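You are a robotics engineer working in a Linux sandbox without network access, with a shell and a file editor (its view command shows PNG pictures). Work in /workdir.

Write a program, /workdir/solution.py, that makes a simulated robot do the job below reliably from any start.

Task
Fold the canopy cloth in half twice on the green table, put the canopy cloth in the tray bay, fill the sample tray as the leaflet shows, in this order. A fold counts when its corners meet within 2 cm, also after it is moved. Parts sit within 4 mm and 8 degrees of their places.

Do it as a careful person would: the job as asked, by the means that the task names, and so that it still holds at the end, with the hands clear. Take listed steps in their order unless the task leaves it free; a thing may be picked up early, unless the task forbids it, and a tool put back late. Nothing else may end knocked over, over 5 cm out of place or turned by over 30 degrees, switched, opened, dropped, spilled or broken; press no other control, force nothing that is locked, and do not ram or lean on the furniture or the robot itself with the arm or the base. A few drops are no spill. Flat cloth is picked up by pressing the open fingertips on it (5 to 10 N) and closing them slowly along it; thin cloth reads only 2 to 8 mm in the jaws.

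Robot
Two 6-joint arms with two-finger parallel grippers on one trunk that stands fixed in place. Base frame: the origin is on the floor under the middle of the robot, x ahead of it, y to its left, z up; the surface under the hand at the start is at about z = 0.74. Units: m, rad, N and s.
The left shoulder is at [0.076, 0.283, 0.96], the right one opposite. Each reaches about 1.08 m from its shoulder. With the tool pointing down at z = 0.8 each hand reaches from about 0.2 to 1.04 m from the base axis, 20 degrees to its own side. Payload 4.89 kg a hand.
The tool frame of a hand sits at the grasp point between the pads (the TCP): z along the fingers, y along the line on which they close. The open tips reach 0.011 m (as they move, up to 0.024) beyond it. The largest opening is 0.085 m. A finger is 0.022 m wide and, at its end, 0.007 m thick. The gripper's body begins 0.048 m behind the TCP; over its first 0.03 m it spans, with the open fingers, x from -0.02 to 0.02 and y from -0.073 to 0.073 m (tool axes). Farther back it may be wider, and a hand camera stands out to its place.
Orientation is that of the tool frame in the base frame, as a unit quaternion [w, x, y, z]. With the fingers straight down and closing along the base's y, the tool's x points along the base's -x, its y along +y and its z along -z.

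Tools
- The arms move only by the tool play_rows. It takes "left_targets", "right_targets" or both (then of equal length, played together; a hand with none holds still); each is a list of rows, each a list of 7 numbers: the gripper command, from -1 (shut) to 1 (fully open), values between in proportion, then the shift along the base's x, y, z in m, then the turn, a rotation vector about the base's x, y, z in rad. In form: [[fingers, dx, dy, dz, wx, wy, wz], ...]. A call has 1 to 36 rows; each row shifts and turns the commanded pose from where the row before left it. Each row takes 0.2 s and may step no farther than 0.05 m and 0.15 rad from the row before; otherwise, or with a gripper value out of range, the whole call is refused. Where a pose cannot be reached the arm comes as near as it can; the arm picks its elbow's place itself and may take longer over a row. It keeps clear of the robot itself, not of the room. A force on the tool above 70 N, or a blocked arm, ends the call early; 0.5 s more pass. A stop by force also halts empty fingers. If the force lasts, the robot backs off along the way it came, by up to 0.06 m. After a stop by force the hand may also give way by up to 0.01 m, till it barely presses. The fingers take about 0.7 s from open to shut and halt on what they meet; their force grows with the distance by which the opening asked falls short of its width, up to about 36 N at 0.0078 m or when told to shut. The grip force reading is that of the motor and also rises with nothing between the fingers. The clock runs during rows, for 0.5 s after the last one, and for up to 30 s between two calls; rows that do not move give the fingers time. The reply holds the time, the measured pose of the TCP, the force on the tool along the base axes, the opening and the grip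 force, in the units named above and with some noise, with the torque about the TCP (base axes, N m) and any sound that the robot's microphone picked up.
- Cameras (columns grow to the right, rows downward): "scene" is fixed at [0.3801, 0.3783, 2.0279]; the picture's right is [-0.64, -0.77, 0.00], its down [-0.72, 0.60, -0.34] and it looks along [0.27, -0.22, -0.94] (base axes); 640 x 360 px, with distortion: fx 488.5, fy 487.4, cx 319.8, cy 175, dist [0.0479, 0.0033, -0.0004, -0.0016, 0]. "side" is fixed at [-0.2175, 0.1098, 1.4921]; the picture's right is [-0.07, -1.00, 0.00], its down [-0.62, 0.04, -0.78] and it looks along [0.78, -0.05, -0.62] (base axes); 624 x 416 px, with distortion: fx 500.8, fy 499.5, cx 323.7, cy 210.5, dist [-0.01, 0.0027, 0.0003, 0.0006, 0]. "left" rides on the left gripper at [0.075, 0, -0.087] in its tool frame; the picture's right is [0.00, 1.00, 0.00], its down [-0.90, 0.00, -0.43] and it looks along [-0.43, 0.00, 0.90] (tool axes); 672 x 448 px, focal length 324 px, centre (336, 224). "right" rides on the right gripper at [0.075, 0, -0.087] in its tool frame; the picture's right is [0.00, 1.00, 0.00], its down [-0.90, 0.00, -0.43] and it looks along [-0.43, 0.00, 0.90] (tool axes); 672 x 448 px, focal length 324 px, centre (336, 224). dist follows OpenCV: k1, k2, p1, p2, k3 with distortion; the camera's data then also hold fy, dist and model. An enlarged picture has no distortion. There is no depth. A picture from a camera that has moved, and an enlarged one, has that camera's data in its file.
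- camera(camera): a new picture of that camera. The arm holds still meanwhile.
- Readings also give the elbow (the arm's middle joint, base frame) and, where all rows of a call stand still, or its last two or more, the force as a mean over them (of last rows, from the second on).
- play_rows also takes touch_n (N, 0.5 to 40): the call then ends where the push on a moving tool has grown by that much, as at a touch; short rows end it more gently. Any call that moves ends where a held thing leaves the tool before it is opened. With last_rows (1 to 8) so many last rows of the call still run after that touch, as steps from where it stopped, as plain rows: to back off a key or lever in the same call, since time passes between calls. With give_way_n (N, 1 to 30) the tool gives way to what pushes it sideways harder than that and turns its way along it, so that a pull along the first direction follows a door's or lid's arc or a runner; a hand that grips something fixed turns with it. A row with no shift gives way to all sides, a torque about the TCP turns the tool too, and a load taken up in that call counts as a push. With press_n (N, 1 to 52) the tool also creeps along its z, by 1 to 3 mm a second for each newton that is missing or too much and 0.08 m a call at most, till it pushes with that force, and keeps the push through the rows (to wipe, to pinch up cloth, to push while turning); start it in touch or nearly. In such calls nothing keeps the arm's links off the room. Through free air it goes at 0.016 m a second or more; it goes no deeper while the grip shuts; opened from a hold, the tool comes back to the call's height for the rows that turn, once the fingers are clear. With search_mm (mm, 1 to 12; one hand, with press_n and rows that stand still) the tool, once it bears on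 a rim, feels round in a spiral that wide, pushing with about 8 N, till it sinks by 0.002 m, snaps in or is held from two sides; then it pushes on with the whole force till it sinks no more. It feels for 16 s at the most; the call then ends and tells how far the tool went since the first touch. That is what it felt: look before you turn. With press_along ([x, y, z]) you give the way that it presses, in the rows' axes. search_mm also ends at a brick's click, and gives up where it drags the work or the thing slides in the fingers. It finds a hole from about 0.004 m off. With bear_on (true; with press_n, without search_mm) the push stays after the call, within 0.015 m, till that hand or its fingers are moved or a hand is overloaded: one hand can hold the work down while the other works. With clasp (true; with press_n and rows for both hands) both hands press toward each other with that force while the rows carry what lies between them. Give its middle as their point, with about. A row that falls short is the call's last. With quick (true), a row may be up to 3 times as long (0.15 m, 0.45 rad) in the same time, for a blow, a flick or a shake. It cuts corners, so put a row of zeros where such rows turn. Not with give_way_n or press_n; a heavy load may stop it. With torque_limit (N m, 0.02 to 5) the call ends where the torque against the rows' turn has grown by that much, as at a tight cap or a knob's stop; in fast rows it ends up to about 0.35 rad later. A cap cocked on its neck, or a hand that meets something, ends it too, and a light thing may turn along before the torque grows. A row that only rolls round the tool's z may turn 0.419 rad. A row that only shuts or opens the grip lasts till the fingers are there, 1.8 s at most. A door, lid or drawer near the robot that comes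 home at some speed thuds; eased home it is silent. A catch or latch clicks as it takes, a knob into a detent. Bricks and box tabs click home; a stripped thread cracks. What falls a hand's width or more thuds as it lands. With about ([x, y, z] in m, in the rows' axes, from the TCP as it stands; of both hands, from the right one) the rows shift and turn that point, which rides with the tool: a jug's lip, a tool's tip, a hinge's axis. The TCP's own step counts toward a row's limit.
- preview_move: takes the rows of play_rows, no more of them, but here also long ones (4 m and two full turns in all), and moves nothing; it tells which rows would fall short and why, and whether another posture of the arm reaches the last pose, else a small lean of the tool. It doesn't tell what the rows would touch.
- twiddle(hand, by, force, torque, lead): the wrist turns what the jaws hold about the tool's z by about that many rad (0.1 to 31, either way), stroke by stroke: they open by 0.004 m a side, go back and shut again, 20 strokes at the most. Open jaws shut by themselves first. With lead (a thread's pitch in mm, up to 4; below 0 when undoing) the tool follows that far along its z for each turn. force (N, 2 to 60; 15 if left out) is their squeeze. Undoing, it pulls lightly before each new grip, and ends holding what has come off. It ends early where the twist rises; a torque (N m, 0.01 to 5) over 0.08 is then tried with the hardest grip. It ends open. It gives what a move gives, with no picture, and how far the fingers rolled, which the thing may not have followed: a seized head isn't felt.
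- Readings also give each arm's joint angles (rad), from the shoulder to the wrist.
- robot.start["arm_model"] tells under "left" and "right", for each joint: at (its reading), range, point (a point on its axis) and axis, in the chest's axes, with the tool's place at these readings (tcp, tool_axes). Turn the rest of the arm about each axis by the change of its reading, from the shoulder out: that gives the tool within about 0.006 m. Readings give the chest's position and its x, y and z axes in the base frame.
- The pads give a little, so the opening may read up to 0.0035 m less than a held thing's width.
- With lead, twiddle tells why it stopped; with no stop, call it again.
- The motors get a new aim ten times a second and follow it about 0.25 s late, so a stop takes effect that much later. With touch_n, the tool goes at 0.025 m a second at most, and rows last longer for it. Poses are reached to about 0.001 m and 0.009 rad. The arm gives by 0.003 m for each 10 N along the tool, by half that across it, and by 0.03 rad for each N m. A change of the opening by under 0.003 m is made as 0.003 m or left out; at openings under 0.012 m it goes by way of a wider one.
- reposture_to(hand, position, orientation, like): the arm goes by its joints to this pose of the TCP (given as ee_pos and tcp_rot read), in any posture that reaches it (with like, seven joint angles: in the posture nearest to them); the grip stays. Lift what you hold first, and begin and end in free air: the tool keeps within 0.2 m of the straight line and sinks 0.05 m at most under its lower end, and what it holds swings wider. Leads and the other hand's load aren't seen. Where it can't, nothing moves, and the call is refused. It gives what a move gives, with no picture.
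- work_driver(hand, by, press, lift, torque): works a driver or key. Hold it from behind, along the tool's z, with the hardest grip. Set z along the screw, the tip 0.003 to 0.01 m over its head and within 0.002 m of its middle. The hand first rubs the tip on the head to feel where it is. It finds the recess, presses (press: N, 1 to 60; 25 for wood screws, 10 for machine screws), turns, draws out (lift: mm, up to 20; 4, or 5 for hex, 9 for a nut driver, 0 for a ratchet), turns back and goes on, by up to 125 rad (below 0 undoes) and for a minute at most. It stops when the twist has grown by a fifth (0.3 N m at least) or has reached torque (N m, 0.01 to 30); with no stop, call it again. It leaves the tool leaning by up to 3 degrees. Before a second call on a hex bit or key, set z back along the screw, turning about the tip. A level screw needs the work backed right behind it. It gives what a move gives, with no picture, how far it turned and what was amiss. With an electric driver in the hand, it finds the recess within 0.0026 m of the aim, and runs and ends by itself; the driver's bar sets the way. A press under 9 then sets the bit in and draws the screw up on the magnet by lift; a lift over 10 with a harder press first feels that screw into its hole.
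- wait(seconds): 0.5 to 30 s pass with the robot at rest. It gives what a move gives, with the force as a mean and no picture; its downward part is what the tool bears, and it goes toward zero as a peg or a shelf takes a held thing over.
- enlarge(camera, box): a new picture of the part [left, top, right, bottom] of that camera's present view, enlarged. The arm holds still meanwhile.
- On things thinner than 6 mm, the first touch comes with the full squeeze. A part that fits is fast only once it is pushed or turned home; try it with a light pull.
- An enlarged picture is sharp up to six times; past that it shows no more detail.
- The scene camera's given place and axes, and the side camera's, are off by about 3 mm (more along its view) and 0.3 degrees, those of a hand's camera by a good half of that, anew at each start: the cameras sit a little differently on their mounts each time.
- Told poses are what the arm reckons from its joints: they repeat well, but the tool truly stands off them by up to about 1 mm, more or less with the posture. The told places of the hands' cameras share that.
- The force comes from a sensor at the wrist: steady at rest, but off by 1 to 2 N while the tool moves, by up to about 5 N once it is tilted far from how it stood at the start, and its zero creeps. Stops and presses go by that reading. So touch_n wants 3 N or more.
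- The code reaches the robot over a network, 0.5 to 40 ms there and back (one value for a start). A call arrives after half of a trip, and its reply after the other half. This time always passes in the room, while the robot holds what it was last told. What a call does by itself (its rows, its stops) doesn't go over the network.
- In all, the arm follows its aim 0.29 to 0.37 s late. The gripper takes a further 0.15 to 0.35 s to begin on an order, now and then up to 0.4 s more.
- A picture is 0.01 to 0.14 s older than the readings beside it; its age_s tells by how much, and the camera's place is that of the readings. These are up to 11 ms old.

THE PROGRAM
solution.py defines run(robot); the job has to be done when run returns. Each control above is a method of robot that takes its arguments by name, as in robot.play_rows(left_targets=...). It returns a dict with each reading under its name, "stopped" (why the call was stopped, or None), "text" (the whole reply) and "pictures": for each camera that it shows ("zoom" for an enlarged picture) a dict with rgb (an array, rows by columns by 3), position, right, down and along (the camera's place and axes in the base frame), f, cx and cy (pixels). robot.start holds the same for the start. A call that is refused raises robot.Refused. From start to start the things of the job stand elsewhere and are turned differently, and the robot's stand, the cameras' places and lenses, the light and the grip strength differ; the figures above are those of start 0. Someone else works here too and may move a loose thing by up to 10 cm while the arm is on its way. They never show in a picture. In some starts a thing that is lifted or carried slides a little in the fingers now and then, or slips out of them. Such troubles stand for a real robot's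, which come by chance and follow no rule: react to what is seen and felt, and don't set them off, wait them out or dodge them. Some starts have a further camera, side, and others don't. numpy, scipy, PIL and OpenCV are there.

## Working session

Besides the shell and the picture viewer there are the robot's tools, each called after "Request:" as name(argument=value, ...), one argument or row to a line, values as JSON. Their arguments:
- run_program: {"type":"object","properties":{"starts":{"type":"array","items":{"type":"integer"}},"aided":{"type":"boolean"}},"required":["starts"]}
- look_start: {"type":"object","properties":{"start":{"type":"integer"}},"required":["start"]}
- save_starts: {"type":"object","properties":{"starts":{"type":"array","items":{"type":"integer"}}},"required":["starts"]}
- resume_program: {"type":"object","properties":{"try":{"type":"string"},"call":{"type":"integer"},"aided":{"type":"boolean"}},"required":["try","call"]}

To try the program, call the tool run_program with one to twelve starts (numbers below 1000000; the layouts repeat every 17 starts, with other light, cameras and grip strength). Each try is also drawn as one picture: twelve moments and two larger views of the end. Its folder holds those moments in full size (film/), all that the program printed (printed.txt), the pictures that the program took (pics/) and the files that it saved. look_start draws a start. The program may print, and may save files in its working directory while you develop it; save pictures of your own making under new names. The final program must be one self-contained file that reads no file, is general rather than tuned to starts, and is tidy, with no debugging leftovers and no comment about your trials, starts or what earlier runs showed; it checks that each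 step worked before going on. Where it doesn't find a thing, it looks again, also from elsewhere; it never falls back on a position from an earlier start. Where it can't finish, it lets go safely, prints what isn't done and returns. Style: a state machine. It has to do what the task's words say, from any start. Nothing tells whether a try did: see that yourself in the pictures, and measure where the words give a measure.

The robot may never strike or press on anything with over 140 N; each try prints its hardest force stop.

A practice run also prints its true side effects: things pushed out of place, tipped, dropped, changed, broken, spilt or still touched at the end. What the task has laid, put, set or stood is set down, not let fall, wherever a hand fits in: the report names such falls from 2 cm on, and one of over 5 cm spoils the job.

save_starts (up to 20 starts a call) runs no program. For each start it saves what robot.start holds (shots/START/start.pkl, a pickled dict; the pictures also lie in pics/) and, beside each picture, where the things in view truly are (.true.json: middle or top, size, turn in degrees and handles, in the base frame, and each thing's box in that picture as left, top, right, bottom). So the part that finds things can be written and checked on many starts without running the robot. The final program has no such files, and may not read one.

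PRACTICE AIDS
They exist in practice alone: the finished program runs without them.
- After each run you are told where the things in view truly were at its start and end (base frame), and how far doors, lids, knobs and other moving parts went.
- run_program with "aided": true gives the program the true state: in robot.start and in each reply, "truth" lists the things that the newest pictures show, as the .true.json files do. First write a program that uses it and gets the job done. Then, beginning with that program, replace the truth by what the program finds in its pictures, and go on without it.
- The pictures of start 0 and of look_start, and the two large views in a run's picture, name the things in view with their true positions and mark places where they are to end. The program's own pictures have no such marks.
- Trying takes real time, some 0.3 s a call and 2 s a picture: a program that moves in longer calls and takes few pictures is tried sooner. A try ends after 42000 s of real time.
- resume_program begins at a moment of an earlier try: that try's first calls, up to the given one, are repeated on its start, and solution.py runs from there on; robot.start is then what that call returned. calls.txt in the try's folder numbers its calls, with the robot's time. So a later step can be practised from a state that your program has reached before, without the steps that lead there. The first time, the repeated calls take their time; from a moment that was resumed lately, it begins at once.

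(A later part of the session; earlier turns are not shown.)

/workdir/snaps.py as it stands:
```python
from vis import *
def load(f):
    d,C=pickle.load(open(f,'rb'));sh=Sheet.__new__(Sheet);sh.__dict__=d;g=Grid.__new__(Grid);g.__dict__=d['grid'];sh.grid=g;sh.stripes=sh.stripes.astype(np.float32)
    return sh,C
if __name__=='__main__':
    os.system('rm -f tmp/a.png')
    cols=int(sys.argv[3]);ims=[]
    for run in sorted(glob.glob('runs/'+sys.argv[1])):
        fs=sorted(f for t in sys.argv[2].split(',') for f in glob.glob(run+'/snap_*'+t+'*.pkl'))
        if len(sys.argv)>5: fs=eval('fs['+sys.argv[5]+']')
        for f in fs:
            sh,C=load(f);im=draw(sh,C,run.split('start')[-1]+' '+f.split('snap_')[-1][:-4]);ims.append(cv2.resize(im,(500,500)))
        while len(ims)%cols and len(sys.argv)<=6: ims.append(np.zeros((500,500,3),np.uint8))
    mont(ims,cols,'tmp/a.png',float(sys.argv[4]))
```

```bash
cd /workdir && sed -n 300,610p src/d_cloth.py
```

```text
    def _slack_span(poses):
        tips = [pose.p + finger_length(0.0) * pose.axes[:, 2] for pose in poses.values()]
        return max(norm(tips[0] - tips[-1]) - 0.01, 0.145)

    def _arrange(self, sheet, a, b):
        """Slides the cloth so that these tips lie where the hands can take them."""
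        outline, edge = sheet.outline[::5] - sheet.middle, self.right_edge()

        def excess(turn):
            return turned(outline, turn)[:, 0].max() - turned(b.xy - sheet.middle, turn)[0]

        square = -heading(b.xy - a.xy)
        turn = min(square - np.radians([0, 15, 30]), key=lambda t: excess(t) + 0.03 * abs(t - square))
        ends = turned([a.xy - sheet.middle, b.xy - sheet.middle], turn)
        goal = np.array([edge - min(max(excess(turn) - 0.02, 0), 0.02) - ends[1, 0],
                         min(self.FAR_EDGE - ends[:, 1].max(), -0.1)])
        track = []
        for share in np.linspace(0, 1, 9)[1:]:
            xy = sheet.middle + min(2 * share, 1) * (goal - sheet.middle)
            if share < 1:
                xy -= np.maximum(xy + turned(outline, share * turn).max(0) - [edge + 0.02, 0.07], 0)
            track.append((xy, share * (turn + np.clip(0.3 * turn, -0.4, 0.4) * sheet.area / SIDE ** 2)))
        if not self.slide("left", sheet, 0.075, track):
            return False
        self.slid, self.slides = (sheet, turn), self.slides + 1
        return True

    def _paths(self, grips, span, way):
        """The poses of the hands, span apart, along a way of (y from where they lay the cloth, z)."""
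        rig = self.rig
        spots = {hand: self._lay_spot(hand, grip.lay_yaw) for hand, grip in grips.items()}
        if len(grips) > 1:
            spots["left"][0] = spots["right"][0] - span
        paths = {}
        for hand, grip in grips.items():
            end = self.level(hand, spots[hand] + [0.0, way[-1][0]], grip.lay_yaw, shift=-grip.steady * 0.056)
            leans = [end.lean if end and z < 0.038 else (0.0, 0.0) for _, z in way]
            paths[hand] = [rig.tipped(hand, at(spots[hand] + [0.0, y], z), grip.lay_yaw, lean) or rig.pose(hand)
                           for (y, z), lean in zip(way, leans)]
        return paths

    def _carry(self, grips, span, way, **options):
        """Takes the hands along such a way; gives those that still hold the cloth."""
        self.rig.insist(self._paths(grips, span, way), **options)
        return self.holding(grips)

    def _take(self, grips, tips):
        """Lifts the cloth by these tips, draws it taut and lays it out behind them."""
        rig = self.rig
        values = {hand: min(self._worth(tip), 1.0) for hand, tip in tips.items()}
        self.approach(grips)
        if not self.pinch(grips):
            self.misses = (self.misses + 1) % 3
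            self.taken = self.taken if self.misses else [tip.xy for tip in tips.values()]
            return np.mean([tip.xy for tip in tips.values()], 0) - [0.0, 0.08]
        span = self._slack_span({hand: rig.pose(hand) for hand in grips})
        self.rise(grips, 0.14)
        both = len(self._carry(grips, span, self.LIFT)) > 1
        if both:
            rig.go("left", rig.pose("left").moved([span - 0.38, 0, 0]), touch_n=4)
            span = rig.tip("right")[0] - rig.tip("left")[0] - 0.003
        short = both * float(np.interp(span, [0.26, 0.32], [0.0, 0.06]))
        by_edge = both and min(values.values()) > 0.5 and span < 0.275
        if by_edge:
            way = [(-0.34, 0.31), (-0.335, 0.13), (-0.28, 0.06), (-0.15, 0.04)]
        else:
            way = [(-0.26, 0.29 - short), (-0.21, 0.22 - short), (-0.06 - short, 0.06)]
        held = self._carry(grips, span, way + [(0.008 - short, 0.036), (-short, 0.018)], speed=0.14)
        spots = {hand: rig.tip(hand)[:2] + [0.03 * OUTWARD[hand], 0.02] for hand in held}
        self.unpinch(held, stroke=by_edge)
        self.leave(grips)
        self.slides, self.misses, self.laid = 0, 0, bool(held)
        self.known = [(xy, 0.9 * values[hand]) for hand, xy in spots.items()]
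        self.taken = list(spots.values()) or [tip.xy for tip in tips.values()]
        return np.array([self.right_edge() - 0.15, -0.16])

    def fetch(self, sheet):
        """Takes the cloth by its middle from wherever it lies and lays it on the free table; gives that place."""
        rig, x = self.rig, self.right_edge() - 0.11
        spot = sheet.grid.place(np.unravel_index(sheet.depth.argmax(), sheet.depth.shape)[::-1])
        for hand in HANDS:
            poses = [rig.tipped(hand, p, rig.bearing(hand, p), opening=PINCH, most=0.6)
                     for p in (at(spot, -0.004), np.array([x, -0.22, 0.3]), np.array([x, -0.2, 0.17]), np.array([x, -0.08, 0.03]))]
            if all(poses) and rig.room(hand, poses[0].moved(0.03 * UP), PINCH) > 0.002:
                rig.make_way(hand, self.hover(hand, poses[0], 0.2), PINCH)
                rig.go(hand, poses[0].moved(0.07 * UP))
                rig.go(hand, poses[0], touch_n=4)
                grips = {hand: Pinch(poses[0])}
                self.work_jaws(grips, PINCH, 0.0, 8)
                self.rise(grips, 0.3)
                rig.insist({hand: poses[1:]}, speed=0.14)
                self.unpinch(self.holding(grips))
                self.leave(grips)
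                self.forget()
                return np.array([x, -0.15])
        return None


class Folder(ClothHands):
    """Folds the cloth in half by lifting it at its middle line with both hands and laying it down on one side."""

    INSET = 0.016
    YAWS = {"left": 0.0, "right": np.pi}

    def grips(self, sheet):
        """Pinches just inside the middles of the left and right edges, or None."""
        corners = sheet.corners()
        middles = {"left": (corners[3] + corners[0]) / 2, "right": (corners[1] + corners[2]) / 2}
        line = middles["right"] - middles["left"]
        poses = {hand: self.level(hand, xy - self.INSET * OUTWARD[hand] * unit(line), heading(line) + self.YAWS[hand])
                 for hand, xy in middles.items()}
        if abs(heading(line)) > 0.4 or not all(poses.values()):
            return None
        return {hand: Pinch(pose) for hand, pose in poses.items()}

    def fold(self, sheet):
        """False if the cloth was not lifted."""
        rig, grips = self.rig, self.grips(sheet)
        width = sheet.sides()[[0, 2]].mean()
        right = self.right_edge() - self.INSET
        xs = {"left": right - width + 2 * self.INSET + 0.003, "right": right}
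        paths = {hand: self._lay_poses(hand, x) for hand, x in xs.items()}
        if not grips or not all(paths.values()):
            return False
        self.approach(grips)
        for hand, grip in grips.items():
            view = rig.view(hand)
            if not sheet.unmoved(view):
                return False
            grip.pose = self._centred(grip.pose, sheet, view)
        if not self.pinch(grips):
            return False
        rig.move({hand: [self.hover(hand, rig.pose(hand), 0.155), path[0]] for hand, path in paths.items()}, speed=0.12)
        rig.move({hand: path[1:-1] for hand, path in paths.items()}, speed=0.09)
        rig.set_jaws({hand: 0.025 for hand in grips})
        rig.insist({hand: [path[-1], self.hover(hand, path[-1], 0.1)] for hand, path in paths.items()}, speed=0.12)
        return True

    def _lay_poses(self, hand, x):
        """The hand's way along -y, tipping the ridge over as far as reach and room allow, or None."""
        rig, yaw = self.rig, self.YAWS[hand]
        way = [(-0.02, 0.15, 0.2), (-0.03, 0.137, 0.2), (-0.13, 0.117, 0.4), (-0.18, 0.092, 0.55), (-0.225, 0.05, 0.7),
               (-0.27, 0.008, 0.8), (-0.305, 0.04, 0.8)]
        for most in np.arange(0.8, 0.05, -0.05):
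            poses = [rig.tipped(hand, [x, y, z], yaw, (0.0, min(lean, most)), most=0.55) for y, z, lean in way]
            if all(pose and rig.room(hand, pose, 0.025) > 0.002 for pose in poses):
                return poses
        return None

    def _centred(self, pose, sheet, view):
        """The pose shifted along its jaws onto the cloth's middle line, which runs just beside a stripe."""
        way, spot = left_of(toward(pose.yaw)), (pose.p + finger_length(PINCH) * pose.axes[:, 2])[:2]
        beside = np.sign(sheet.stripe_offset(sheet.corners().mean(0), way, 0.05)) * np.ptp(STRIPE_INSETS) / 2
        shift = Sheet(view, spot, 0.1, self.tray).stripe_offset(spot + beside * way, way)
        return pose.moved(at(np.clip(shift, -0.01, 0.01) * way, 0))


class Scooper(ClothHands):
    """Takes all layers of the folded cloth by an end that stands out over the table's front."""

    OVERHANG = 0.022
    GAP = 0.003
    TO_CORNER = 0.02
    FLAT = 1.3
    YAW = np.pi

    def __init__(self, rig, tray):
        super().__init__(rig, tray)
        self.x, self.front, self.depth = 0.0, FRONT, SIDE

    def choose_place(self, x, depth):
        """Measures the table's front at x, where folded cloth of this depth is to stand out over it."""
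        rig = self.rig
        for aside in (0.0, -0.15, 0.15):
            rig.make_way("left", rig.facing("left", [x + aside, -0.255, 0.0], 0.35, np.pi / 2), JAW_MAX)
            front = front_edge(rig.view("left"), x)
            if front:
                break
        self.x, self.front, self.depth = x, front or FRONT, depth

    def goal(self):
        return np.array([self.x, self.front - self.OVERHANG + self.depth / 2])

    def overhang(self, sheet):
        return self.depth - (sheet.corners()[2:, 1].mean() - self.front)

    def in_place(self, sheet):
        aside = sheet.corners()[:, 0].mean() - self.x
        return abs(self.overhang(sheet) - self.OVERHANG + 0.003) < 0.009 and abs(aside) < 0.025 and abs(sheet.slant()) < 0.06

    def swing(self, sheet, turn):
        """Slides the folded cloth to where it has room, turns it there till it is square to the table, and on to its place."""
        corners, goal = sheet.corners(), self.goal()
        middle = corners.mean(0)
        if sheet.outline[:, 1].min() < self.front:
            middle = corners[2:].mean(0) - self.depth / 2 * left_of(toward(sheet.slant()))
        turn -= sheet.slant()
        reach = np.linalg.norm(corners - sheet.middle, axis=1).max()
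        pivot = np.array([min(goal[0], self.right_edge() + 0.02 - reach), max(goal[1], FRONT + reach)])
        track = [(pivot, share * turn) for share in np.linspace(0, 1, 5)] if abs(turn) > 0.4 else []
        return self.slide("left", sheet, 0.075, track + [(goal + turned(sheet.middle - middle, turn), turn)])

    @staticmethod
    def _resting(tip, yaw, lean, opening):
        """The pose with the jaws one over the other and the lower fingertip at tip."""
        pose = Pose(tip, yaw, lean)
        lower = pose.axes[:, 1] * -np.sign(pose.axes[2, 1])
        return pose.moved(-finger_length(opening) * pose.axes[:, 2] - opening / 2 * lower)

    def _work_upper_jaw(self, hand, tip, yaw, lean, openings):
        """Takes the jaws through these openings while the lower fingertip stays at tip."""
        rig = self.rig
        steps = [rig.pose(hand).p] + [self._resting(tip, yaw, lean, opening).p for opening in openings]
        rig.jaws[hand] = openings[-1]
        rig.play({hand: [rig.row(hand, b - a, jaws=opening) for a, b, opening in zip(steps, steps[1:], openings)]
                  + [rig.row(hand)] * 2})

    def _scoop(self, hand, x, sheet):
        """Sweeps the drooping layers up with the lower finger and shuts the jaws; False if they hold nothing."""
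        rig, y = self.rig, self.front - self.GAP
        way = [(0.06, 0.1, 0.8), (0.065, 0.0, 1.15), (0.04, -0.04, self.FLAT), (0.0, -0.04, self.FLAT),
               (0.0, -0.022, self.FLAT), (0.007, -0.003, self.FLAT), (0.0, -0.003, self.FLAT)]
        poses = [self._resting([x, y - back, z], self.YAW, (0.0, lean), JAW_MAX) for back, z, lean in way]
        rig.make_way(hand, poses[0], JAW_MAX)
        if not sheet.unmoved(rig.view(hand), self.front + 0.02):
            return False
        rig.go(hand, *poses[1:3])
        rig.go(hand, poses[3], speed=0.08)
        rig.go(hand, *poses[4:], speed=0.03)
        self._work_upper_jaw(hand, [x, y - 0.001, -0.001], self.YAW, (0.0, self.FLAT), np.linspace(JAW_MAX, 0.0, 9)[1:])
        if rig.width(hand) > 0.001:
            return True
        rig.set_jaws({hand: JAW_MAX})
        rig.go(hand, *poses[1::-1])
        return False

    def _carry(self, hand, poses, speed):
        """Takes the held cloth through these poses; False, with the hand drawn off, if it has lost the cloth."""
        self.rig.go(hand, *poses, speed=speed)
        if self.holds(hand):
            return True
        self.leave([hand])
        return False

    def _let_go(self, hand):
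        """Opens the jaws a little and draws the lower finger out from under the cloth."""
        rig = self.rig
        pose = rig.pose(hand)
        self._work_upper_jaw(hand, rig.tip(hand), pose.yaw, pose.lean, [0.008, 0.016])
        out = rig.pose(hand).moved(at(-0.03 * unit(pose.lean), 0.0))
        rig.insist({hand: [self.hover(hand, out, height) for height in (0.022, 0.1)]}, speed=0.1)

    def fold_place(self):
        """The x at which the left hand reaches farthest over the table's front."""
        root = self.rig.frame.from_base(self.rig.arms["left"].root)
        return float(np.clip(root[0] + 0.255, -0.2, self.right_edge() - 0.075))

    def fold(self, sheet):
        """Turns the strip's near half over onto its far half; False if it was not lifted."""
        rig, hand, corners = self.rig, "left", sheet.corners()
        x, held = corners[:2, 0].mean() + 0.003, self.overhang(sheet) - self.GAP
        if not self._scoop(hand, x, sheet):
            return False
        to_corner, radius = corners[1, 0] - x - 0.003, self.depth / 2 - held
        end = Frame([corners[2, 0], self.front + 0.008 + self.depth / 2, 0.0], 0.0)

        def over(back, z, lean):
            tip = end.to_base([-to_corner, -back, z])
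            return self._resting(tip, self.YAW + end.yaw, turned([0.0, lean], end.yaw), 0.0)

        def arc(degrees, slack):
            angle = np.radians(degrees)
            back, z = (radius - slack) * toward(angle) + [self.depth / 2, 0.0]
            return over(back, z, np.clip(np.pi / 2 - angle - 0.3 * (degrees < 60), -most, 0.85))

        most = next((lean for lean in np.arange(0.9, 0.3, -0.05) if rig.reaches(hand, over(held, 0.011, -lean - 0.04))), 0.3)
        if self._carry(hand, [arc(14, 0.0)], 0.08) and self._carry(hand, [arc(k, 0.004) for k in (25, 45, 70, 90)], 0.1):
            end = strip_end(rig.view(hand), end)
            if self._carry(hand, [arc(k, 0.007) for k in (110, 130, 150)], 0.08) and self._carry(hand, [over(held, 0.011, -most)], 0.05):
                self._let_go(hand)
        return True

    def carrier(self):
        """The hand that reaches the bay with the least stretch."""
        return min(HANDS, key=lambda hand: self.rig.posture(hand, Pose(self.tray.place(BAY, 0.1), 0.0, (0.0, 0.5))).stretch)

    def _lay_poses(self, hand, x, near, length):
        """The way on which the hanging packet is laid with its held end at near, as flat as there is room for."""
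        rig, turn = self.rig, self.tray.frame.yaw
        for last in np.arange(0.9, 0.45, -0.05):
            way = [(0.115, length + 0.07, 0.5), (0.11, length + 0.005, 0.5), (0.04, 0.055, (0.5 + last) / 2), (0.0, 0.018, last)]
            poses = [rig.tipped(hand, self.tray.place([x, near + y], z), self.YAW + turn, turned([0.0, lean], turn))
                     for y, z, lean in way]
            if all(poses) and min(rig.room(hand, pose, 0.018, ["tray"]) for pose in poses) > 0.008:
                return poses
        return None

    def stow(self, sheet):
        """Lays the packet in the bay; False if it was not lifted."""
        rig, hand = self.rig, self.carrier()
        x, y = sheet.corners()[:, 0].mean() - self.TO_CORNER, self.front - self.GAP
        held = self.overhang(sheet) - self.GAP
        lift = [rig.tipped(hand, [x, y + on, z], self.YAW, (0.0, lean)) for on, z, lean in ((0.015, 0.05, 1.2), (0.08, 0.19, 0.5))]
        lay = self._lay_poses(hand, BAY[0] - self.TO_CORNER, BAY[1] - self.depth / 2 + held + 0.005, self.depth - held)
        if not lay or not all(lift) or not self._scoop(hand, x, sheet):
            return False
        if self._carry(hand, lift + lay[:1], 0.12) and self._carry(hand, lay[1:], 0.06):
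            self._let_go(hand)
        return True
```

```bash
cd /workdir && cat src/g_job.py src/dbg.py
```

```text
# ---------------------------------------------------------------- the job

class Job:
    """The state machine: each state does one step, checks it and returns the next state."""

    OVERVIEW = (121, 0, 551, 287)

    def __init__(self, robot):
        self.rig = Rig(robot)
        self.tray = Tray()
        self.spreader = Spreader(self.rig, self.tray)
        self.folder = Folder(self.rig, self.tray)
        self.scooper = Scooper(self.rig, self.tray)
        self.filler = Filler(self.rig, self.tray)
        self.part = self.move = None
        self.sheet = self.at_edge = None
        self.turn = 0.0
        self.cloth_place = np.array([-0.06, -0.13])
        self.smoothed, self.tray_seen = False, True
        self.tries = collections.Counter()
        self.undone = []

    def run(self):
        state = self.find_work_place
        while state:
            state = state()

    def spent(self, step, most):
        """Counts a try at this step; True once there have been too many."""
        self.tries[step] += 1
        return self.tries[step] > most

    def give_up(self, reason):
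        self.undone.append(reason)
        return self.finish

    # -- the work place

    def find_work_place(self):
        rig = self.rig
        views = [View(rig.robot.start["pictures"]["scene"], rig.frame)]
        frame = find_table(views)
        if frame is None:
            rig.move({hand: [rig.pose(hand).moved(0.15 * UP)] for hand in HANDS})
            frame = find_table([rig.view(camera) for camera in rig.robot.start["pictures"]])
        if frame is None:
            self.undone.append("the green table was not found")
            return None
        rig.frame = frame
        rig.blocks["table"] = Block((0, 0), TABLE, 0.0)
        rig.blocks["parts"] = Block((0.475, 0.0), (0.26, 0.66), 0.08)
        rig.move({hand: [rig.pose(hand).moved(max(0.32 - rig.pose(hand).p[2], 0) * UP)] for hand in HANDS})
        return self.find_tray

    def find_tray(self):
        rig = self.rig
        for target in ((0.1, -0.08), (0.25, -0.12), (-0.1, -0.1)):
            rig.make_way("left", rig.facing("left", at(target, 0), 0.62, np.pi / 2), JAW_MAX)
            error = table_error(rig.view("left"))
            if error:
                rig.frame = Frame(rig.frame.to_base(error.origin), rig.frame.yaw + error.yaw)
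            view = rig.view("left")
            leaflet = Leaflet.search(view)
            if leaflet and self.tray.search(view):
                rig.blocks["leaflet"] = leaflet
                return self.calibrate
        return self.give_up("the sample tray and its leaflet were not found")

    def calibrate(self):
        """Finds how each hand's camera sits on its mount, from pictures of the sockets from several sides."""
        rig = self.rig
        for hand in HANDS:
            target, views = self.tray.place([0.0, -0.085], PLATE), []
            for turn, distance in ((-1.2, 0.42), (-1.2, 0.24), (0.0, 0.24), (1.2, 0.24)):
                rig.make_way(hand, rig.facing(hand, target, distance, rig.bearing(hand, target) + turn), JAW_MAX)
                views.append(rig.view(hand))
            rig.mounts[hand] = self.tray.calibrate(views)
        rig.blocks["tray"] = self.tray.block()
        return self.inspect_flat

    def see_tray(self, hand):
        """Brings the tray's place up to date, from farther off if need be; False if it is not found."""
        rig = self.rig
        for distance in (0.35, 0.6):
            rig.make_way(hand, rig.facing(hand, self.tray.place([0.0, -0.06]), distance), JAW_MAX)
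            view = rig.view(hand)
            if self.tray.follow(view, (0.008, 0.004, 0.002)) or self.tray.search(view):
                rig.blocks["tray"] = self.tray.block()
                return True
        return False

    # -- the cloth

    def see_cloth(self, distance=0.6, hand="left"):
        """Looks at the cloth from over it, from elsewhere if need be; False if it is not found."""
        rig = self.rig
        places = [self.cloth_place, (-0.05, -0.15), (0.2, -0.1), (-0.3, -0.1)]
        for _ in range(6):
            if not places:
                break
            place = places.pop(0)
            rig.make_way(hand, rig.facing(hand, at(place, 0), distance, np.pi / 2), JAW_MAX)
            self.sheet = Sheet(rig.view(hand, self.OVERVIEW), place, 0.28, self.tray)
            if self.sheet.found:
                self.cloth_place = self.sheet.middle
                if self.sheet.whole or norm(self.sheet.middle - place) < 0.01 and distance >= 0.6:
                    return True
                places.insert(0, self.sheet.middle)
            distance = 0.6
        return self.sheet.found

    def inspect_flat(self):
        if not self.see_cloth():
            return self.give_up("the cloth was not found")
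        if self.sheet.area < 0.84 * SIDE ** 2:
            return self.spread
        if self.sheet.flaws().max() < 0.025 and not self.smoothed:
            return self.smooth
        allowed = 0.012 + 0.0012 * self.tries["near miss"]
        if self.sheet.flaws().max() <= allowed and self.folder.grips(self.sheet):
            return self.fold_once
        self.tries["near miss"] += self.spreader.laid
        return self.spread

    def spread(self):
        place = None if self.spent("spread", 20) else self.spreader.advance(self.sheet)
        if place is None:
            return self.give_up("the cloth could not be spread out")
        self.smoothed &= not self.spreader.laid
        self.cloth_place = place
        return self.inspect_flat

    def smooth(self):
        for k in range(4):
            self.spreader.smooth_corner("left", self.sheet, k)
        self.smoothed = True
        return self.inspect_flat

    def fold_once(self):
        if self.spent("fold", 8):
            return self.give_up("the cloth could not be folded")
        self.smoothed = False
        if not self.folder.fold(self.sheet):
            return self.inspect_flat
        self.spreader.forget()
        self.cloth_place = np.array([self.folder.right_edge() - 0.14, -0.21])
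        return self.inspect_strip

    def inspect_strip(self):
        if not self.see_cloth(0.45) or not self.sheet.measures(SIDE, SIDE / 2, 0.018):
            return self.inspect_flat
        self.scooper.choose_place(self.scooper.fold_place(), self.sheet.sides()[[0, 2]].mean())
        self.turn, self.at_edge = -np.pi / 2, self.fold_again
        return self.bring_to_edge

    def bring_to_edge(self):
        if self.spent("edge", 16) or not self.scooper.swing(self.sheet, self.turn):
            return self.give_up("the cloth could not be brought to the table's edge")
        self.cloth_place = self.scooper.goal()
        return self.inspect_edge

    def inspect_edge(self):
        if not self.see_cloth(0.2 + 1.07 * self.scooper.depth):
            return self.inspect_flat
        if norm(self.sheet.middle - self.scooper.goal()) < 0.04:
            self.turn = 0.0
        return self.at_edge if self.scooper.in_place(self.sheet) else self.bring_to_edge

    def fold_again(self):
        if self.spent("fold", 8):
            return self.give_up("the cloth could not be folded a second time")
        if not self.scooper.fold(self.sheet):
            return self.inspect_edge
        self.cloth_place = np.array([self.scooper.x, -0.26])
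        return self.inspect_packet

    def inspect_packet(self):
        if not self.see_cloth(0.35):
            return self.inspect_flat
        if self.sheet.measures(SIDE / 2, SIDE, 0.025):
            return self.inspect_edge
        if not self.sheet.measures(SIDE / 2, SIDE / 2, 0.03):
            return self.inspect_flat
        self.scooper.choose_place(0.0, self.sheet.sides()[[1, 3]].mean())
        self.turn, self.at_edge = np.pi, self.stow
        return self.bring_to_edge

    def stow(self):
        if self.spent("stow", 4):
            return self.give_up("the cloth could not be put in the bay")
        if not self.see_tray(self.scooper.carrier()):
            return self.give_up("the sample tray was not found again")
        if not self.scooper.stow(self.sheet):
            return self.inspect_edge
        self.cloth_place = self.tray.place(BAY)[:2]
        return self.inspect_bay

    def inspect_bay(self):
        if not self.see_cloth(0.35, self.scooper.carrier()) or not inside(self.tray.frame.from_base(at(self.sheet.middle, 0)), BAY_SIZE, BAY):
            return self.inspect_flat
        return self.survey

    # -- the parts

    def survey(self):
        """Finds the loose parts; after the first time it looks over the tray and the rest of the table too."""
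        rig, filler, again = self.rig, self.filler, self.spent("survey", 1)
        rig.make_way("right", rig.pose("right"))
        views = filler.survey([(0.45, 0.14), (0.45, -0.08), (0.45, -0.29)])
        if again:
            views += filler.survey([(0.2, -0.25), (0.2, -0.05), (-0.03, -0.17)])
            any(filler.see_tray(view, afresh=True) for view in views[3:])
        find_parts(filler.parts, views, self.tray, [rig.blocks["leaflet"]])
        filler.note_places()
        return self.next_part

    def next_part(self):
        part = self.part = next((part for part in self.filler.parts if not part.seated), None)
        if part is None:
            return self.finish
        if self.spent(part.name, 10):
            return self.give_up(f"the {part.name} and the parts after it are not in the tray")
        if part.foot is None:
            return self.survey
        return self.examine_part if part.doubtful else self.sight_part

    def lose_track(self):
        self.part.doubtful = True
        return self.survey

    def sight_part(self):
        filler, part = self.filler, self.part
        self.move = filler.planner.move(part)
        for _ in range(2):
            seen_from = self.move
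            if seen_from is None or not filler.sight(part, seen_from.start):
                return self.lose_track
            if filler.crowded(part) and not self.spent(f"crowded {part.name}", 1):
                return self.survey
            self.move = filler.planner.move(part)
            if self.move and abs(wrap(self.move.start.yaw - seen_from.start.yaw)) < 0.3:
                break
        return self.pick_part

    def examine_part(self):
        filler, part, spot = self.filler, self.part, self.part.middle()
        if not filler.examine(part):
            part.not_at.append(spot)
            return self.lose_track
        part.doubtful = False
        if filler.is_home(part):
            return self.count_part
        self.move = filler.planner.move(part)
        return self.pick_part

    def pick_part(self):
        if self.move is None:
            return self.lose_track
        if self.filler.pick(self.part, self.move.start):
            return self.carry_part
        return self.release_part

    def carry_part(self):
        if self.filler.carry(self.part, self.move):
            return self.seat_part if self.move.seats else self.set_part_down
        if self.filler.holds(self.move.end) and not self.spent(f"stopped {self.part.name}", 2):
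            return self.carry_part
        return self.release_part

    def release_part(self):
        self.filler.release(self.move.start)
        return self.lose_track

    def set_part_down(self):
        self.part.doubtful = not self.part.upright()
        self.filler.lower(self.move)
        self.filler.let_go(self.move.end)
        self.part.take_pose(self.move.goal)
        return self.next_part if self.tray_seen else self.survey

    def seat_part(self):
        filler, part, move, before = self.filler, self.part, self.move, self.tray.frame
        part.foot = move.goal.foot + self.rig.pose("right").p - move.end.on(move.goal).p
        self.tray_seen = filler.see_tray(self.rig.view("right")) or self.spent(f"tray for {part.name}", 1)
        end = move.end._replace(yaw=move.end.yaw + wrap(self.tray.frame.yaw - before.yaw))
        self.move = move._replace(end=end, goal=filler.planner.home(part))
        if self.tray_seen and filler.insert(self.move):
            filler.let_go(end)
            return self.check_seat
        aside = filler.holds(end) and filler.planner.aside(part, self.move)
        self.move = aside or self.move
        return self.carry_part if aside else self.release_part

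    def check_seat(self):
        filler, part = self.filler, self.part
        part.take_pose(self.move.goal)
        shown = filler.sight(part, self.move.end)
        filler.see_tray(filler.wide)
        if shown and filler.is_home(part):
            return self.count_part
        part.doubtful = True
        return self.next_part

    def count_part(self):
        self.part.seated = True
        self.tray.open.discard(self.part.socket)
        self.filler.note_places()
        return self.next_part

    def finish(self):
        rig = self.rig
        rig.move({hand: [rig.rest(hand)] for hand in HANDS})
        for reason in self.undone:
            print("Not done:", reason)


def run(robot):
    Job(robot).run()

import pickle, os, traceback
np.set_printoptions(precision=3, suppress=True, linewidth=200)
def start_no():
    try: return int(os.getcwd().split('start')[-1].split('_')[0].split('/')[0])
    except ValueError: return 0
PlainRig = Rig
class Rig(PlainRig):
    def __init__(s, robot):
        PlainRig.__init__(s, robot); s.T = {}; s.n = 0; s.log = []; s.notes = open('notes.txt', 'w')
        for t in robot.start.get('truth') or []: s.T[t['name']] = t
        for h in HANDS: s.jaws[h] = s.width(h)
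    def note(s, *a):
        print(s.n, round(s.last['time']), *a, file=s.notes, flush=True)
    def view(s, camera, box=None):
        v = PlainRig.view(s, camera, box)
        d = dict(v.__dict__); d['rgb'] = cv2.imencode('.png', v.rgb)[1]; d['free'] = cv2.imencode('.png', v.free)[1]
        T = {k: {a: (s.frame.from_base(b) if a in ('centre', 'top', 'own_corners') else b) for a, b in t.items()} for k, t in s.T.items()}
        pickle.dump((d, T, s.frame.yaw, {h: (s.pose(h).p, s.pose(h).yaw, s.pose(h).lean, s.width(h)) for h in HANDS}), open('view_%03d_%s.pkl' % (s.n, camera), 'wb'))
        return v
    def call(s, c, **k):
        r = PlainRig.call(s, c, **k); s.n += 1
        for t in r.get('truth') or []: s.T[t['name']] = t
        if c == 'play_rows':
            s.note(' '.join('%s %s F%s w%.1f' % (h[0], (s.tip(h) * 1000).round(), s.force(h).round(), s.width(h) * 1000) for h in HANDS if h + '_targets' in k), [x for x in k if 'targets' not in x])
            for l in r['text'].split('\n'):
                if not l.startswith(('time', 'left_', 'right_', 'chest', 'left joints', 'right joints')) and 'as much as was asked' not in l: s.note('  !', l[:200])
        return r
    def corners(s):
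        return s.frame.from_base(s.T['canopy cloth']['own_corners']) if 'canopy cloth' in s.T else None
    def cloth(s):
        if 'canopy cloth' not in s.T: return ''
        c = s.T['canopy cloth']; C = s.corners(); D = np.sort(np.linalg.norm(C[:, None] - C, axis=-1)[np.triu_indices(4, 1)])
        return '%s top%d pairs%s' % ((C * 1000).round().astype(int).tolist(), (c['top_z'] - .74) * 1000, (D[[0, 1, 5]] * 1000).round().astype(int).tolist())
    def snap(s, sh, tag):
        s.note('SNAP', tag, s.cloth(), *(('area%.2f' % (sh.area / SIDE ** 2), 'sides', (sh.sides() * 1000).round(), 'flaws', (sh.flaws() * 1000).round()) if sh.found else ()))
        pickle.dump((sh.__dict__ | {'grid': sh.grid.__dict__, 'stripes': sh.stripes.astype(np.float16), 'depth': None}, s.corners()), open('snap_%03d_%s.pkl' % (s.n, tag), 'wb'))
PlainFolder = Folder
class Folder(PlainFolder):
    def _centred(s, pose, sheet, view):
        q = PlainFolder._centred(s, pose, sheet, view); s.rig.note('CENTRE', ((q.p - pose.p) * 1000).round(1), 'lean', q.lean, s.rig.cloth()); return q
    def pinch(s, grips):
        ok = PlainFolder.pinch(s, grips)
        for h in grips: s.rig.view(h)
        s.rig.note('PINCHED', s.rig.cloth()); return ok
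    def _lay_poses(s, hand, x):
        r = PlainFolder._lay_poses(s, hand, x); s.rig.note('LAY', hand, r and r[3].lean); return r
PlainScooper = Scooper
class Scooper(PlainScooper):
    def spied(s, method, *a):
        rig = s.rig; play = rig.play; rig.note('FRONT', s.front, s.depth, s.overhang(a[0]), a[0].slant())
        def spy(rows, **k):
            ok = play(rows, **k); h = list(rows)[0]
            if rig.jaws[h] < 0.03 and len(rows) == 1: rig.view(h); rig.note('   ', rig.cloth())
            return ok
        rig.play = spy
        try: return method(s, *a)
        finally: del rig.play
    def stow(s, *a): return s.spied(PlainScooper.stow, *a)
    def fold(s, *a): return s.spied(PlainScooper.fold, *a)
PlainFiller = Filler
import time
class Planner(Planner):
    def move(s, part):
        t = time.process_time(); m = super().move(part)
        s.rig.note('PLAN', part.name, '%.1fs' % (time.process_time() - t), *((np.array(m.start), np.array(m.end[:2]), 'seat' if m.seats else m.goal.foot, 'tilt%d' % np.degrees(m.goal.tilt())) if m else ('NONE',))); return m
    def way(s, part, move):
        t = time.process_time(); w = super().way(part, move)
        s.rig.note('WAY', '%.1fs' % (time.process_time() - t), len(w), (np.array([p.p for p in w[::max(1, len(w) // 7)]]) * 1000).round().astype(int).tolist()); return w
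class Filler(PlainFiller):
    def truth(s, part):
        t = s.rig.T.get(part.name.replace(' ', ' sample '))
        return (s.rig.frame.from_base(t['centre']), np.radians(t['yaw']) - s.rig.frame.yaw, t['tilt']) if t else (np.zeros(3), 0, 0)
    def err(s, part):
        c, yaw, tilt = s.truth(part)
        if part.foot is None: return 'none'
        return '%s%s%s' % (((part.placed([0, 0, part.kind.height / 2]) - c) * 1000).round(1), '' if part.turn is None else ' turn%d' % np.degrees(wrap(part.turn - yaw, part.kind.period)), ' tilt%d/%d' % (np.degrees(part.tilt()), tilt) if tilt or part.tilt() else '')
    def note_places(s):
        c = s.rig.blocks.get('cloth'); PlainFiller.note_places(s)
        if c: s.rig.blocks['cloth'] = c
    def sight(s, part, grip):
        ok = PlainFiller.sight(s, part, grip); s.rig.note('SIGHT', part.name, ok, '%.2f' % s.score, s.err(part), (part.foot * 1000).round()); return ok
    def examine(s, part):
        ok = PlainFiller.examine(s, part); s.rig.note('EXAMINE', part.name, ok, '%.2f' % s.score, s.err(part), (part.foot * 1000).round(), part.axes[:, 2]); return ok
    def pick(s, part, grip):
        ok = PlainFiller.pick(s, part, grip); s.rig.note('PICK', part.name, ok, 'w%.1f' % (s.rig.width('right') * 1000)); return ok
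    def see_tray(s, *a, **k):
        ok = PlainFiller.see_tray(s, *a, **k); t = s.rig.T.get('sample tray', {'centre': np.zeros(3)})
        s.rig.note('TRAY', ok, (s.tray.frame.origin * 1000).round(1), round(np.degrees(s.tray.frame.yaw), 2), 'true', (s.rig.frame.from_base(t['centre']) * 1000).round(1)); return ok
    def insert(s, move):
        part = [p for p in s.parts if p.name == move.goal.name][0]
        s.rig.note('HELD', part.name, s.err(part))
        ok = PlainFiller.insert(s, move); s.rig.note('INSERT', part.name, ok, ((s.rig.pose('right').p - move.end.on(move.goal).p) * 1000).round(1)); return ok
plain_end = strip_end
def strip_end(view, frame):
    f = plain_end(view, frame); print('END', ((f.origin - frame.origin) * 1000).round(), (f.origin * 1000).round(), round(f.yaw, 2), file=open('end.txt', 'a')); return f
def run_no():
    try: return int(os.getcwd().split('/')[-1][:3])
    except ValueError: return 0
def resumed(robot):
    J = DJob(robot); rig = J.rig
    rig.call('camera', camera='scene'); t = rig.T['green table']; yaw = np.radians(t['yaw'])
    rig.frame = Frame(t['top'], wrap(yaw + np.pi * (np.array(t['top'][:2]) @ left_of(toward(yaw)) < 0)))
    J.tray.frame = Frame([0.225, -0.118, 0], 0)
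    rig.blocks.update({'table': Block((0, 0), TABLE, 0.0), 'parts': Block((0.475, 0.0), (0.26, 0.66), 0.08), 'tray': J.tray.block()})
    t = rig.T.get('leaflet'); rig.blocks['leaflet'] = Leaflet(Frame(at(rig.frame.from_base(t['centre']) - [0, 0.0965, 0], 0), np.radians(t['yaw']) - rig.frame.yaw)) if t else Leaflet(Frame([0.12, 0.095, 0], 0))
    if rig.corners() is None: rig.view('left')
    J.cloth_place = rig.corners().mean(0)[:2]
    return J
LIMIT = 1000
class DJob(Job):
    def see_cloth(s, *a):
        ok = Job.see_cloth(s, *a); s.rig.snap(s.sheet, s.before + '-' + s.now)
        if ok: s.hist.append('%.2f' % (s.sheet.area / SIDE ** 2) + ('/%d' % (s.sheet.flaws().max() * 1000) if s.sheet.area > .84 * SIDE ** 2 else ''))
        if s.now not in ('inspect_flat',) and s.rig.cloth(): s.hist.append(s.rig.cloth().split('pairs')[1].replace(' ', ''))
        return ok
    def run(s, state=None, stop=()):
        state = state or s.find_work_place; s.hist = []; s.now = ''
        try:
            while state and state.__name__ not in stop:
                s.before, s.now = s.now, state.__name__; s.rig.note('STATE', s.now, s.rig.mounts if s.before == 'calibrate' else '')
                if s.now not in ('inspect_flat', 'inspect_strip', 'inspect_edge', 'inspect_packet', 'inspect_bay', 'find_work_place', 'find_tray', 'calibrate', 'spread'): s.hist.append({'bring_to_edge': 'e ', 'smooth': 'i ', 'sight_part': '.', 'pick_part': 'p', 'seat_part': 'S', 'set_part_down': 'A', 'next_part': '', 'carry_part': '', 'check_seat': '', 'count_part': '|', 'examine_part': 'E', 'release_part': '!', 'lose_track': '?'}.get(s.now, ' ' + s.now + ' '))
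                state = state()
                if state == s.spread and s.rig.last['time'] > LIMIT: s.hist.append('TIMEOUT'); break
                if s.now == 'survey': s.rig.note('SURVEY', *[p.name + ' ' + s.filler.err(p) + ';' for p in s.filler.parts if not p.seated])
                if s.now == 'spread': s.hist.append('s' if s.spreader.slid else 'P%d' % len(s.spreader.known) if s.spreader.laid else 'miss')
        except Exception: print(traceback.format_exc()[-900:])
        print(' '.join(''.join(h if len(h) < 2 and h != 's' else ' ' + h + ' ' for h in s.hist).split()))
def run(robot):
    DJob(robot).run()
```

```bash
cd /workdir && cat flat.py flip.py hist.py nn.sh t41.py; ls runs | tail -20
```

```text
# flat.py RUNGLOB : last flat snap, strip, packet, bay per run
from snaps import *
ims=[]
for run in sorted(glob.glob('runs/'+sys.argv[1])):
    fs=sorted(glob.glob(run+'/snap_*.pkl'))
    k=[i for i,f in enumerate(fs) if 'fold_once-' in f]
    if not k or len(sys.argv)>3 and run.split('start')[-1] not in sys.argv[3].split(','): continue
    for f in [fs[k[-1]-1],fs[k[-1]]]+[f for f in fs if 'fold_again-' in f][-1:]+[f for f in fs if 'stow-' in f][-1:]:
        sh,C=load(f);im=sh.rgb[...,::-1].copy()
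        im=np.clip(im*1.5,0,255).astype(np.uint8)
        for p in C: cv2.circle(im,tuple(int(round(x)) for x in sh.grid.cell(p)),2,(0,0,255),-1)
        c=sh.grid.cell(sh.middle).astype(int);r=170 if sh.area>.03 else 100
        im=cv2.resize(im[max(c[1]-r,0):c[1]+r,max(c[0]-r,0):c[0]+r][::-1],(400,400),interpolation=cv2.INTER_CUBIC)
        cv2.putText(im,run.split('start')[-1],(5,18),0,0.6,(255,255,0),2);ims.append(im)
mont(ims,4,'tmp/a.png',float(sys.argv[2]))
import sys,re,ast,glob,numpy as np
# corners relative to the left fingertips through the second fold
for f in sorted(glob.glob('runs/%s/notes.txt'%sys.argv[1])):
    L=open(f).read().split('STATE fold_again')
    if len(L)<2 or len(sys.argv)>2 and f.split('start')[1][:3] not in sys.argv[2]: continue
    print(f[5:17],open(f.replace('notes','end')).read().strip().split('\n')[-1]);tip=None;mov=None;rows=[]
    for l in L[-1].split('STATE')[0].split('\n'):
        m=re.match(r"\d+ \d+ l \[(.*?)\]",l)
        if m: tip=np.array(m[1].split(),float)
        if '[[' in l:
            C=np.array(ast.literal_eval(l[l.index('[['):l.index(']]')+2]))
            if mov is None: o=np.argsort(C[:,1]);mov=sorted(o[:2],key=lambda k:C[k,2]);sta=o[2:]
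            print('  tip %4d %4d %3d'%tuple(tip),'| moving',*['%4d,%4d,%4d '%tuple(C[k]-tip) for k in mov],'| still',*['%4d,%4d,%2d '%tuple(C[k]) for k in sta])
import sys,re,ast,numpy as np
# per snap: each true corner's place/height and which corners were pinched since
for n in sys.argv[2].split(','):
    print('==',n);C=None;acts=[]
    for l in open('runs/%s_start%s/notes.txt'%(sys.argv[1],n)):
        if 'SNAP' in l:
            C=np.array(ast.literal_eval(l[l.index('[['):l.index(']]')+2]))
            print(l.split()[0].rjust(3),' '.join(acts).ljust(16),l.split()[3].split('-')[0][:6].ljust(6),' '.join('%4d,%4d,%2d'%tuple(c) for c in C),l[l.index('area'):].split()[0][4:],l[l.index('flaws')+6:].strip() if float(l[l.index('area')+4:].split()[0])>.84 else '');acts=[]
            if 'fold_once-' in l: break
        m=re.match(r"\d+ \d+ ([lr]) \[(.*?)\] F.* w([\d.]+) \['press_n', 'press_along'\]",l)
        if m and float(m[3])<8 and C is not None:
            p=np.array(m[2].split(),float);d=np.linalg.norm(C[:,:2]-p[:2],axis=1);acts.append('%s%d:%d'%(m[1],d.argmin(),d.min()))
#!/bin/bash
# nn.sh run start from to : condensed notes
awk -v a=${3:-0} -v b=${4:-9999} '$1>=a && $1<=b' runs/$1_start$2/notes.txt | grep -v "  ! $" | grep -v STATE | cut -c1-${5:-170}
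from snaps import *
R=[]
for f in sorted(glob.glob('runs/03[17]*/snap_*inspect_flat.pkl')):
    sh,C=load(f)
    if not sh.found or sh.area<.86*.28**2: continue
    sh.depth=cv2.distanceTransform(sh.mask.astype(np.uint8),cv2.DIST_L2,5)*.001
    I=sh.insets(sh.outline);Q=sh.corners();T=sh.insets(C[:,:2])
    line=[]
    for k in range(4):
        j=np.linalg.norm(C[:,:2]-Q[k],axis=1).argmin()
        d=np.hypot(np.maximum(I[k],0),np.maximum(I[k-1],0)).min();t=np.hypot(T[k,j],T[k-1,j])
        R.append((d*1000,t*1000,C[j,2]*1000,T[k,j]*1000,T[k-1,j]*1000,'smooth' in f));line.append('%2d/%2d z%-2d'%R[-1][:3])
    med=[np.median(I[k][I.argmin(0)==k])*1000 for k in range(4)]
    if '037' in f and '318' not in f: print(f[14:17],f.split('snap_')[1][:9],*line,np.round(med))
R=np.array(R)
for lo,hi in ((0,2),(2,3),(3,4),(4,5),(5,6),(6,8),(8,10),(10,14),(14,99)):
    m=(R[:,0]>=lo)&(R[:,0]<hi)
    if m.any(): print(lo,hi,m.sum(),np.percentile(R[m,1],[0,25,50,75,90,100]).round())
031_start216
031_start217
031_start219
032_start215
033_start215
034_start215
035_start215
036_start215
037_start309
037_start311
037_start312
037_start313
037_start314
037_start315
037_start316
037_start317
037_start318
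037_start319
037_start320
037_start322
```

```bash
cd /workdir && python3 flip.py '037*' 2>&1 | head -120
```

```text
037_start309 END [ 3. -1.  0.] [  88. -188.    0.] 0.02
  tip   15 -343   2 | moving   64, -11,   2    65, -13,   4  | still   81, -75, 5    82, -70, 1 
  tip   22 -453  27 | moving   59, -16, -13    57, -19, -10  | still   87,-193, 5    88,-188, 1 
  tip   21 -330 121 | moving   62, -13,   8    65,  -3,  12  | still   87,-193, 5    88,-188, 1 
  tip   25 -231  58 | moving   51,  20, -15    52,  31, -17  | still   87,-193, 5    88,-188, 1 
  tip   24 -208  11 | moving   62,  12,  -4    62,  17,  -6  | still   86,-191, 4    88,-188, 1 
  tip   24 -213  18 | moving   62,  16, -11    63,  21, -13  | still   86,-191, 4    88,-188, 1 
  tip   24 -183 117 | moving   65, -15,-112    66, -10,-114  | still   86,-191, 3    88,-188, 1 
037_start311 END [6. 0. 0.] [  86. -187.    0.] 0.01
  tip   20 -343  -1 | moving   46, -14,  -8    65,  -9,   1  | still   80, -88, 6    80, -70, 3 
  tip   18 -451  30 | moving   38, -20, -12    60, -16, -14  | still   86,-207, 6    88,-188, 4 
  tip   19 -331 120 | moving   41, -17,   9    62, -10,   2  | still   86,-207, 6    88,-188, 3 
  tip   24 -229  58 | moving   48,   4,  13    43,  27, -30  | still   86,-207, 6    88,-188, 3 
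  tip   24 -208  11 | moving   47,   4,  15    31,  15,  -9  | still   86,-207, 6    87,-187, 4 
  tip   23 -213  17 | moving   50,  10,   9    32,  19, -15  | still   86,-207, 6    87,-187, 4 
  tip   23 -183 118 | moving   51, -20, -94    32, -11,-116  | still   86,-207, 6    87,-187, 4 
037_start313 END [ 2. -9.  0.] [  72. -197.    0.] -0.07
  tip   16 -342   0 | moving   56, -17, -11    67, -11,   0  | still   69, -79, 1    74, -78, 1 
  tip    5 -451  28 | moving   48, -27, -14    57, -22, -16  | still   68,-200, 1    73,-201, 1 
  tip    6 -330 120 | moving   59,   2,  15    65,  13,   8  | still   68,-200, 1    73,-201, 1 
  tip    4 -234  59 | moving   54,  23,  -3    45,  33, -23  | still   68,-200, 1    73,-201, 1 
  tip    6 -210  11 | moving   57,  18,   3    39,  16,  -8  | still   68,-199, 1    73,-201, 1 
  tip    5 -216  16 | moving   57,  25,   2    41,  21, -13  | still   68,-199, 1    73,-201, 1 
  tip    8 -186 116 | moving   56,  -4,-110    38,  -9,-113  | still   68,-199, 1    73,-201, 1 
037_start314 END [ 3. -3.  0.] [  85. -192.    0.] 0.0
  tip   18 -343   0 | moving   50,  -9, -22    61, -19,   3  | still   83, -85, 6    83, -80, 8 
  tip   18 -451  28 | moving   48, -26,  -9    62, -19,   1  | still   83,-201, 6    84,-196, 8 
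  tip   17 -330 120 | moving   51, -21,  16    62,  12,  11  | still   83,-201, 6    84,-196, 8 
  tip   21 -233  58 | moving   55,   5,  18    39,  32, -25  | still   83,-201, 6    84,-196, 8 
  tip   20 -211  11 | moving   55,  12,  16    59,  17,  -6  | still   83,-199, 5    84,-196, 6 
  tip   20 -217  16 | moving   55,  18,   9    59,  23, -11  | still   83,-199, 4    84,-196, 6 
  tip   20 -187 117 | moving   55,  -9, -95    63,  -7,-113  | still   83,-199, 4    84,-196, 5 
037_start315 END [-5.  2.  0.] [  77. -179.    0.] 0.06
  tip   17 -336   1 | moving   61, -10, -17    68, -10,   0  | still   75, -69, 1    58, -67, 3 
  tip   19 -446  28 | moving   51, -23, -25    61, -18, -17  | still   74,-187, 1    57,-187, 2 
  tip   18 -324 121 | moving   64, -13,   2    60,  29,   0  | still   74,-187, 1    57,-187, 2 
  tip   17 -224  59 | moving   58,  24, -10    41,  33, -33  | still   74,-187, 1    57,-187, 2 
  tip   14 -201  12 | moving   64,  15,   3    51,  14,  -3  | still   74,-187, 1    56,-187, 2 
  tip   14 -207  17 | moving   66,  20,  -3    52,  19,  -8  | still   74,-187, 1    56,-187, 2 
  tip   13 -177 117 | moving   68, -10,-104    53, -11,-108  | still   74,-187, 1    56,-187, 2 
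037_start316 END [ 2. -3.  0.] [   0. -196.    0.] 0.04
  tip  -59 -346   2 | moving   67, -15,  -7    68, -16,  -3  | still   -1, -94,10    -2, -81,12 
  tip  -66 -459  27 | moving   55, -25, -19    66, -22,  -3  | still    0,-219,10     0,-207,12 
  tip  -65 -335 122 | moving   56, -28,  13    69,  -6,  15  | still    0,-219,10    -1,-206,12 
  tip  -63 -237  59 | moving   67,  10,  10    64,  29,  -2  | still    0,-219,10    -1,-206,12 
  tip  -63 -214  12 | moving   63,  15,  11    59,  27,  -6  | still   -1,-222, 4    -2,-205, 1 
  tip  -64 -221  17 | moving   65,  21,   8    60,  34, -12  | still    0,-222, 4    -3,-205, 1 
  tip  -65 -191 116 | moving   68,  -6, -97    65,   3,-115  | still    0,-222, 5    -2,-205, 1 
037_start317 END [ 7. -7.  0.] [  63. -187.    0.] -0.06
  tip    0 -331   2 | moving   62, -17,  -8    64,  -7,  11  | still   56, -66, 2    54, -65, 0 
  tip   -9 -443  28 | moving   54, -28, -13    63, -11,  -3  | still   62,-192, 2    60,-190, 0 
  tip   -8 -320 122 | moving   64,  -5,  16    63,  14,   5  | still   62,-192, 2    60,-190, 0 
  tip   -3 -221  60 | moving   61,  19,   5    56,  21, -15  | still   62,-192, 2    60,-190, 0 
  tip   -3 -198  11 | moving   62,  15,  11    63,  10,  -3  | still   62,-191, 1    61,-190, 0 
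  tip   -3 -204  16 | moving   61,  20,  11    63,  15,  -5  | still   62,-191, 1    61,-190, 0 
  tip   -1 -174 116 | moving   61,  -8, -98    63, -16,-114  | still   62,-191, 1    61,-190, 0 
037_start319 END [-1. -2.  0.] [   4. -189.    0.] 0.02
  tip  -57 -340   1 | moving   49, -19,   4    65, -11,  16  | still    8, -80, 1     1, -75,14 
  tip  -60 -449  28 | moving   51, -14,   1    68, -11,   1  | still    4,-196, 1    -1,-194,14 
  tip  -60 -328 121 | moving   54,   2,   9    66,  11,   7  | still    4,-196, 1    -1,-194,14 
  tip  -60 -229  59 | moving   49,  20,  -9    49,  28, -21  | still    4,-196, 1    -1,-194,14 
  tip  -60 -207  11 | moving   53,  13,  -2    62,  18,  -7  | still    5,-196, 1     5,-192, 5 
  tip  -60 -212  16 | moving   53,  18,  -7    62,  22, -12  | still    4,-196, 1     5,-192, 5 
  tip  -60 -183 116 | moving   54, -11,-112    64,  -7,-113  | still    4,-196, 1     6,-192, 3 
037_start322 END [-1.  2.  0.] [  76. -180.    0.] 0.03
  tip   10 -337   1 | moving   67, -16,   0    52, -21,   5  | still   77, -77, 1    78, -72, 3 
  tip   14 -443  27 | moving   66, -19,  -3    50, -17,  11  | still   76,-189, 1    76,-184, 3 
  tip   14 -325 120 | moving   68,  -2,  12    52,   4,  17  | still   76,-189, 1    77,-184, 3 
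  tip   13 -223  58 | moving   39,  36, -33    44,  29,  -6  | still   76,-189, 1    77,-184, 3 
  tip   13 -201  11 | moving   39,  20,  -1    49,  22,  -3  | still   78,-189, 1    79,-184, 4 
  tip   13 -207  17 | moving   39,  25,  -6    48,  25, -15  | still   78,-189, 1    79,-184, 4 
  tip   13 -177 117 | moving   40,  -5,-110    49,  -5,-115  | still   78,-189, 1    79,-184, 4 
```

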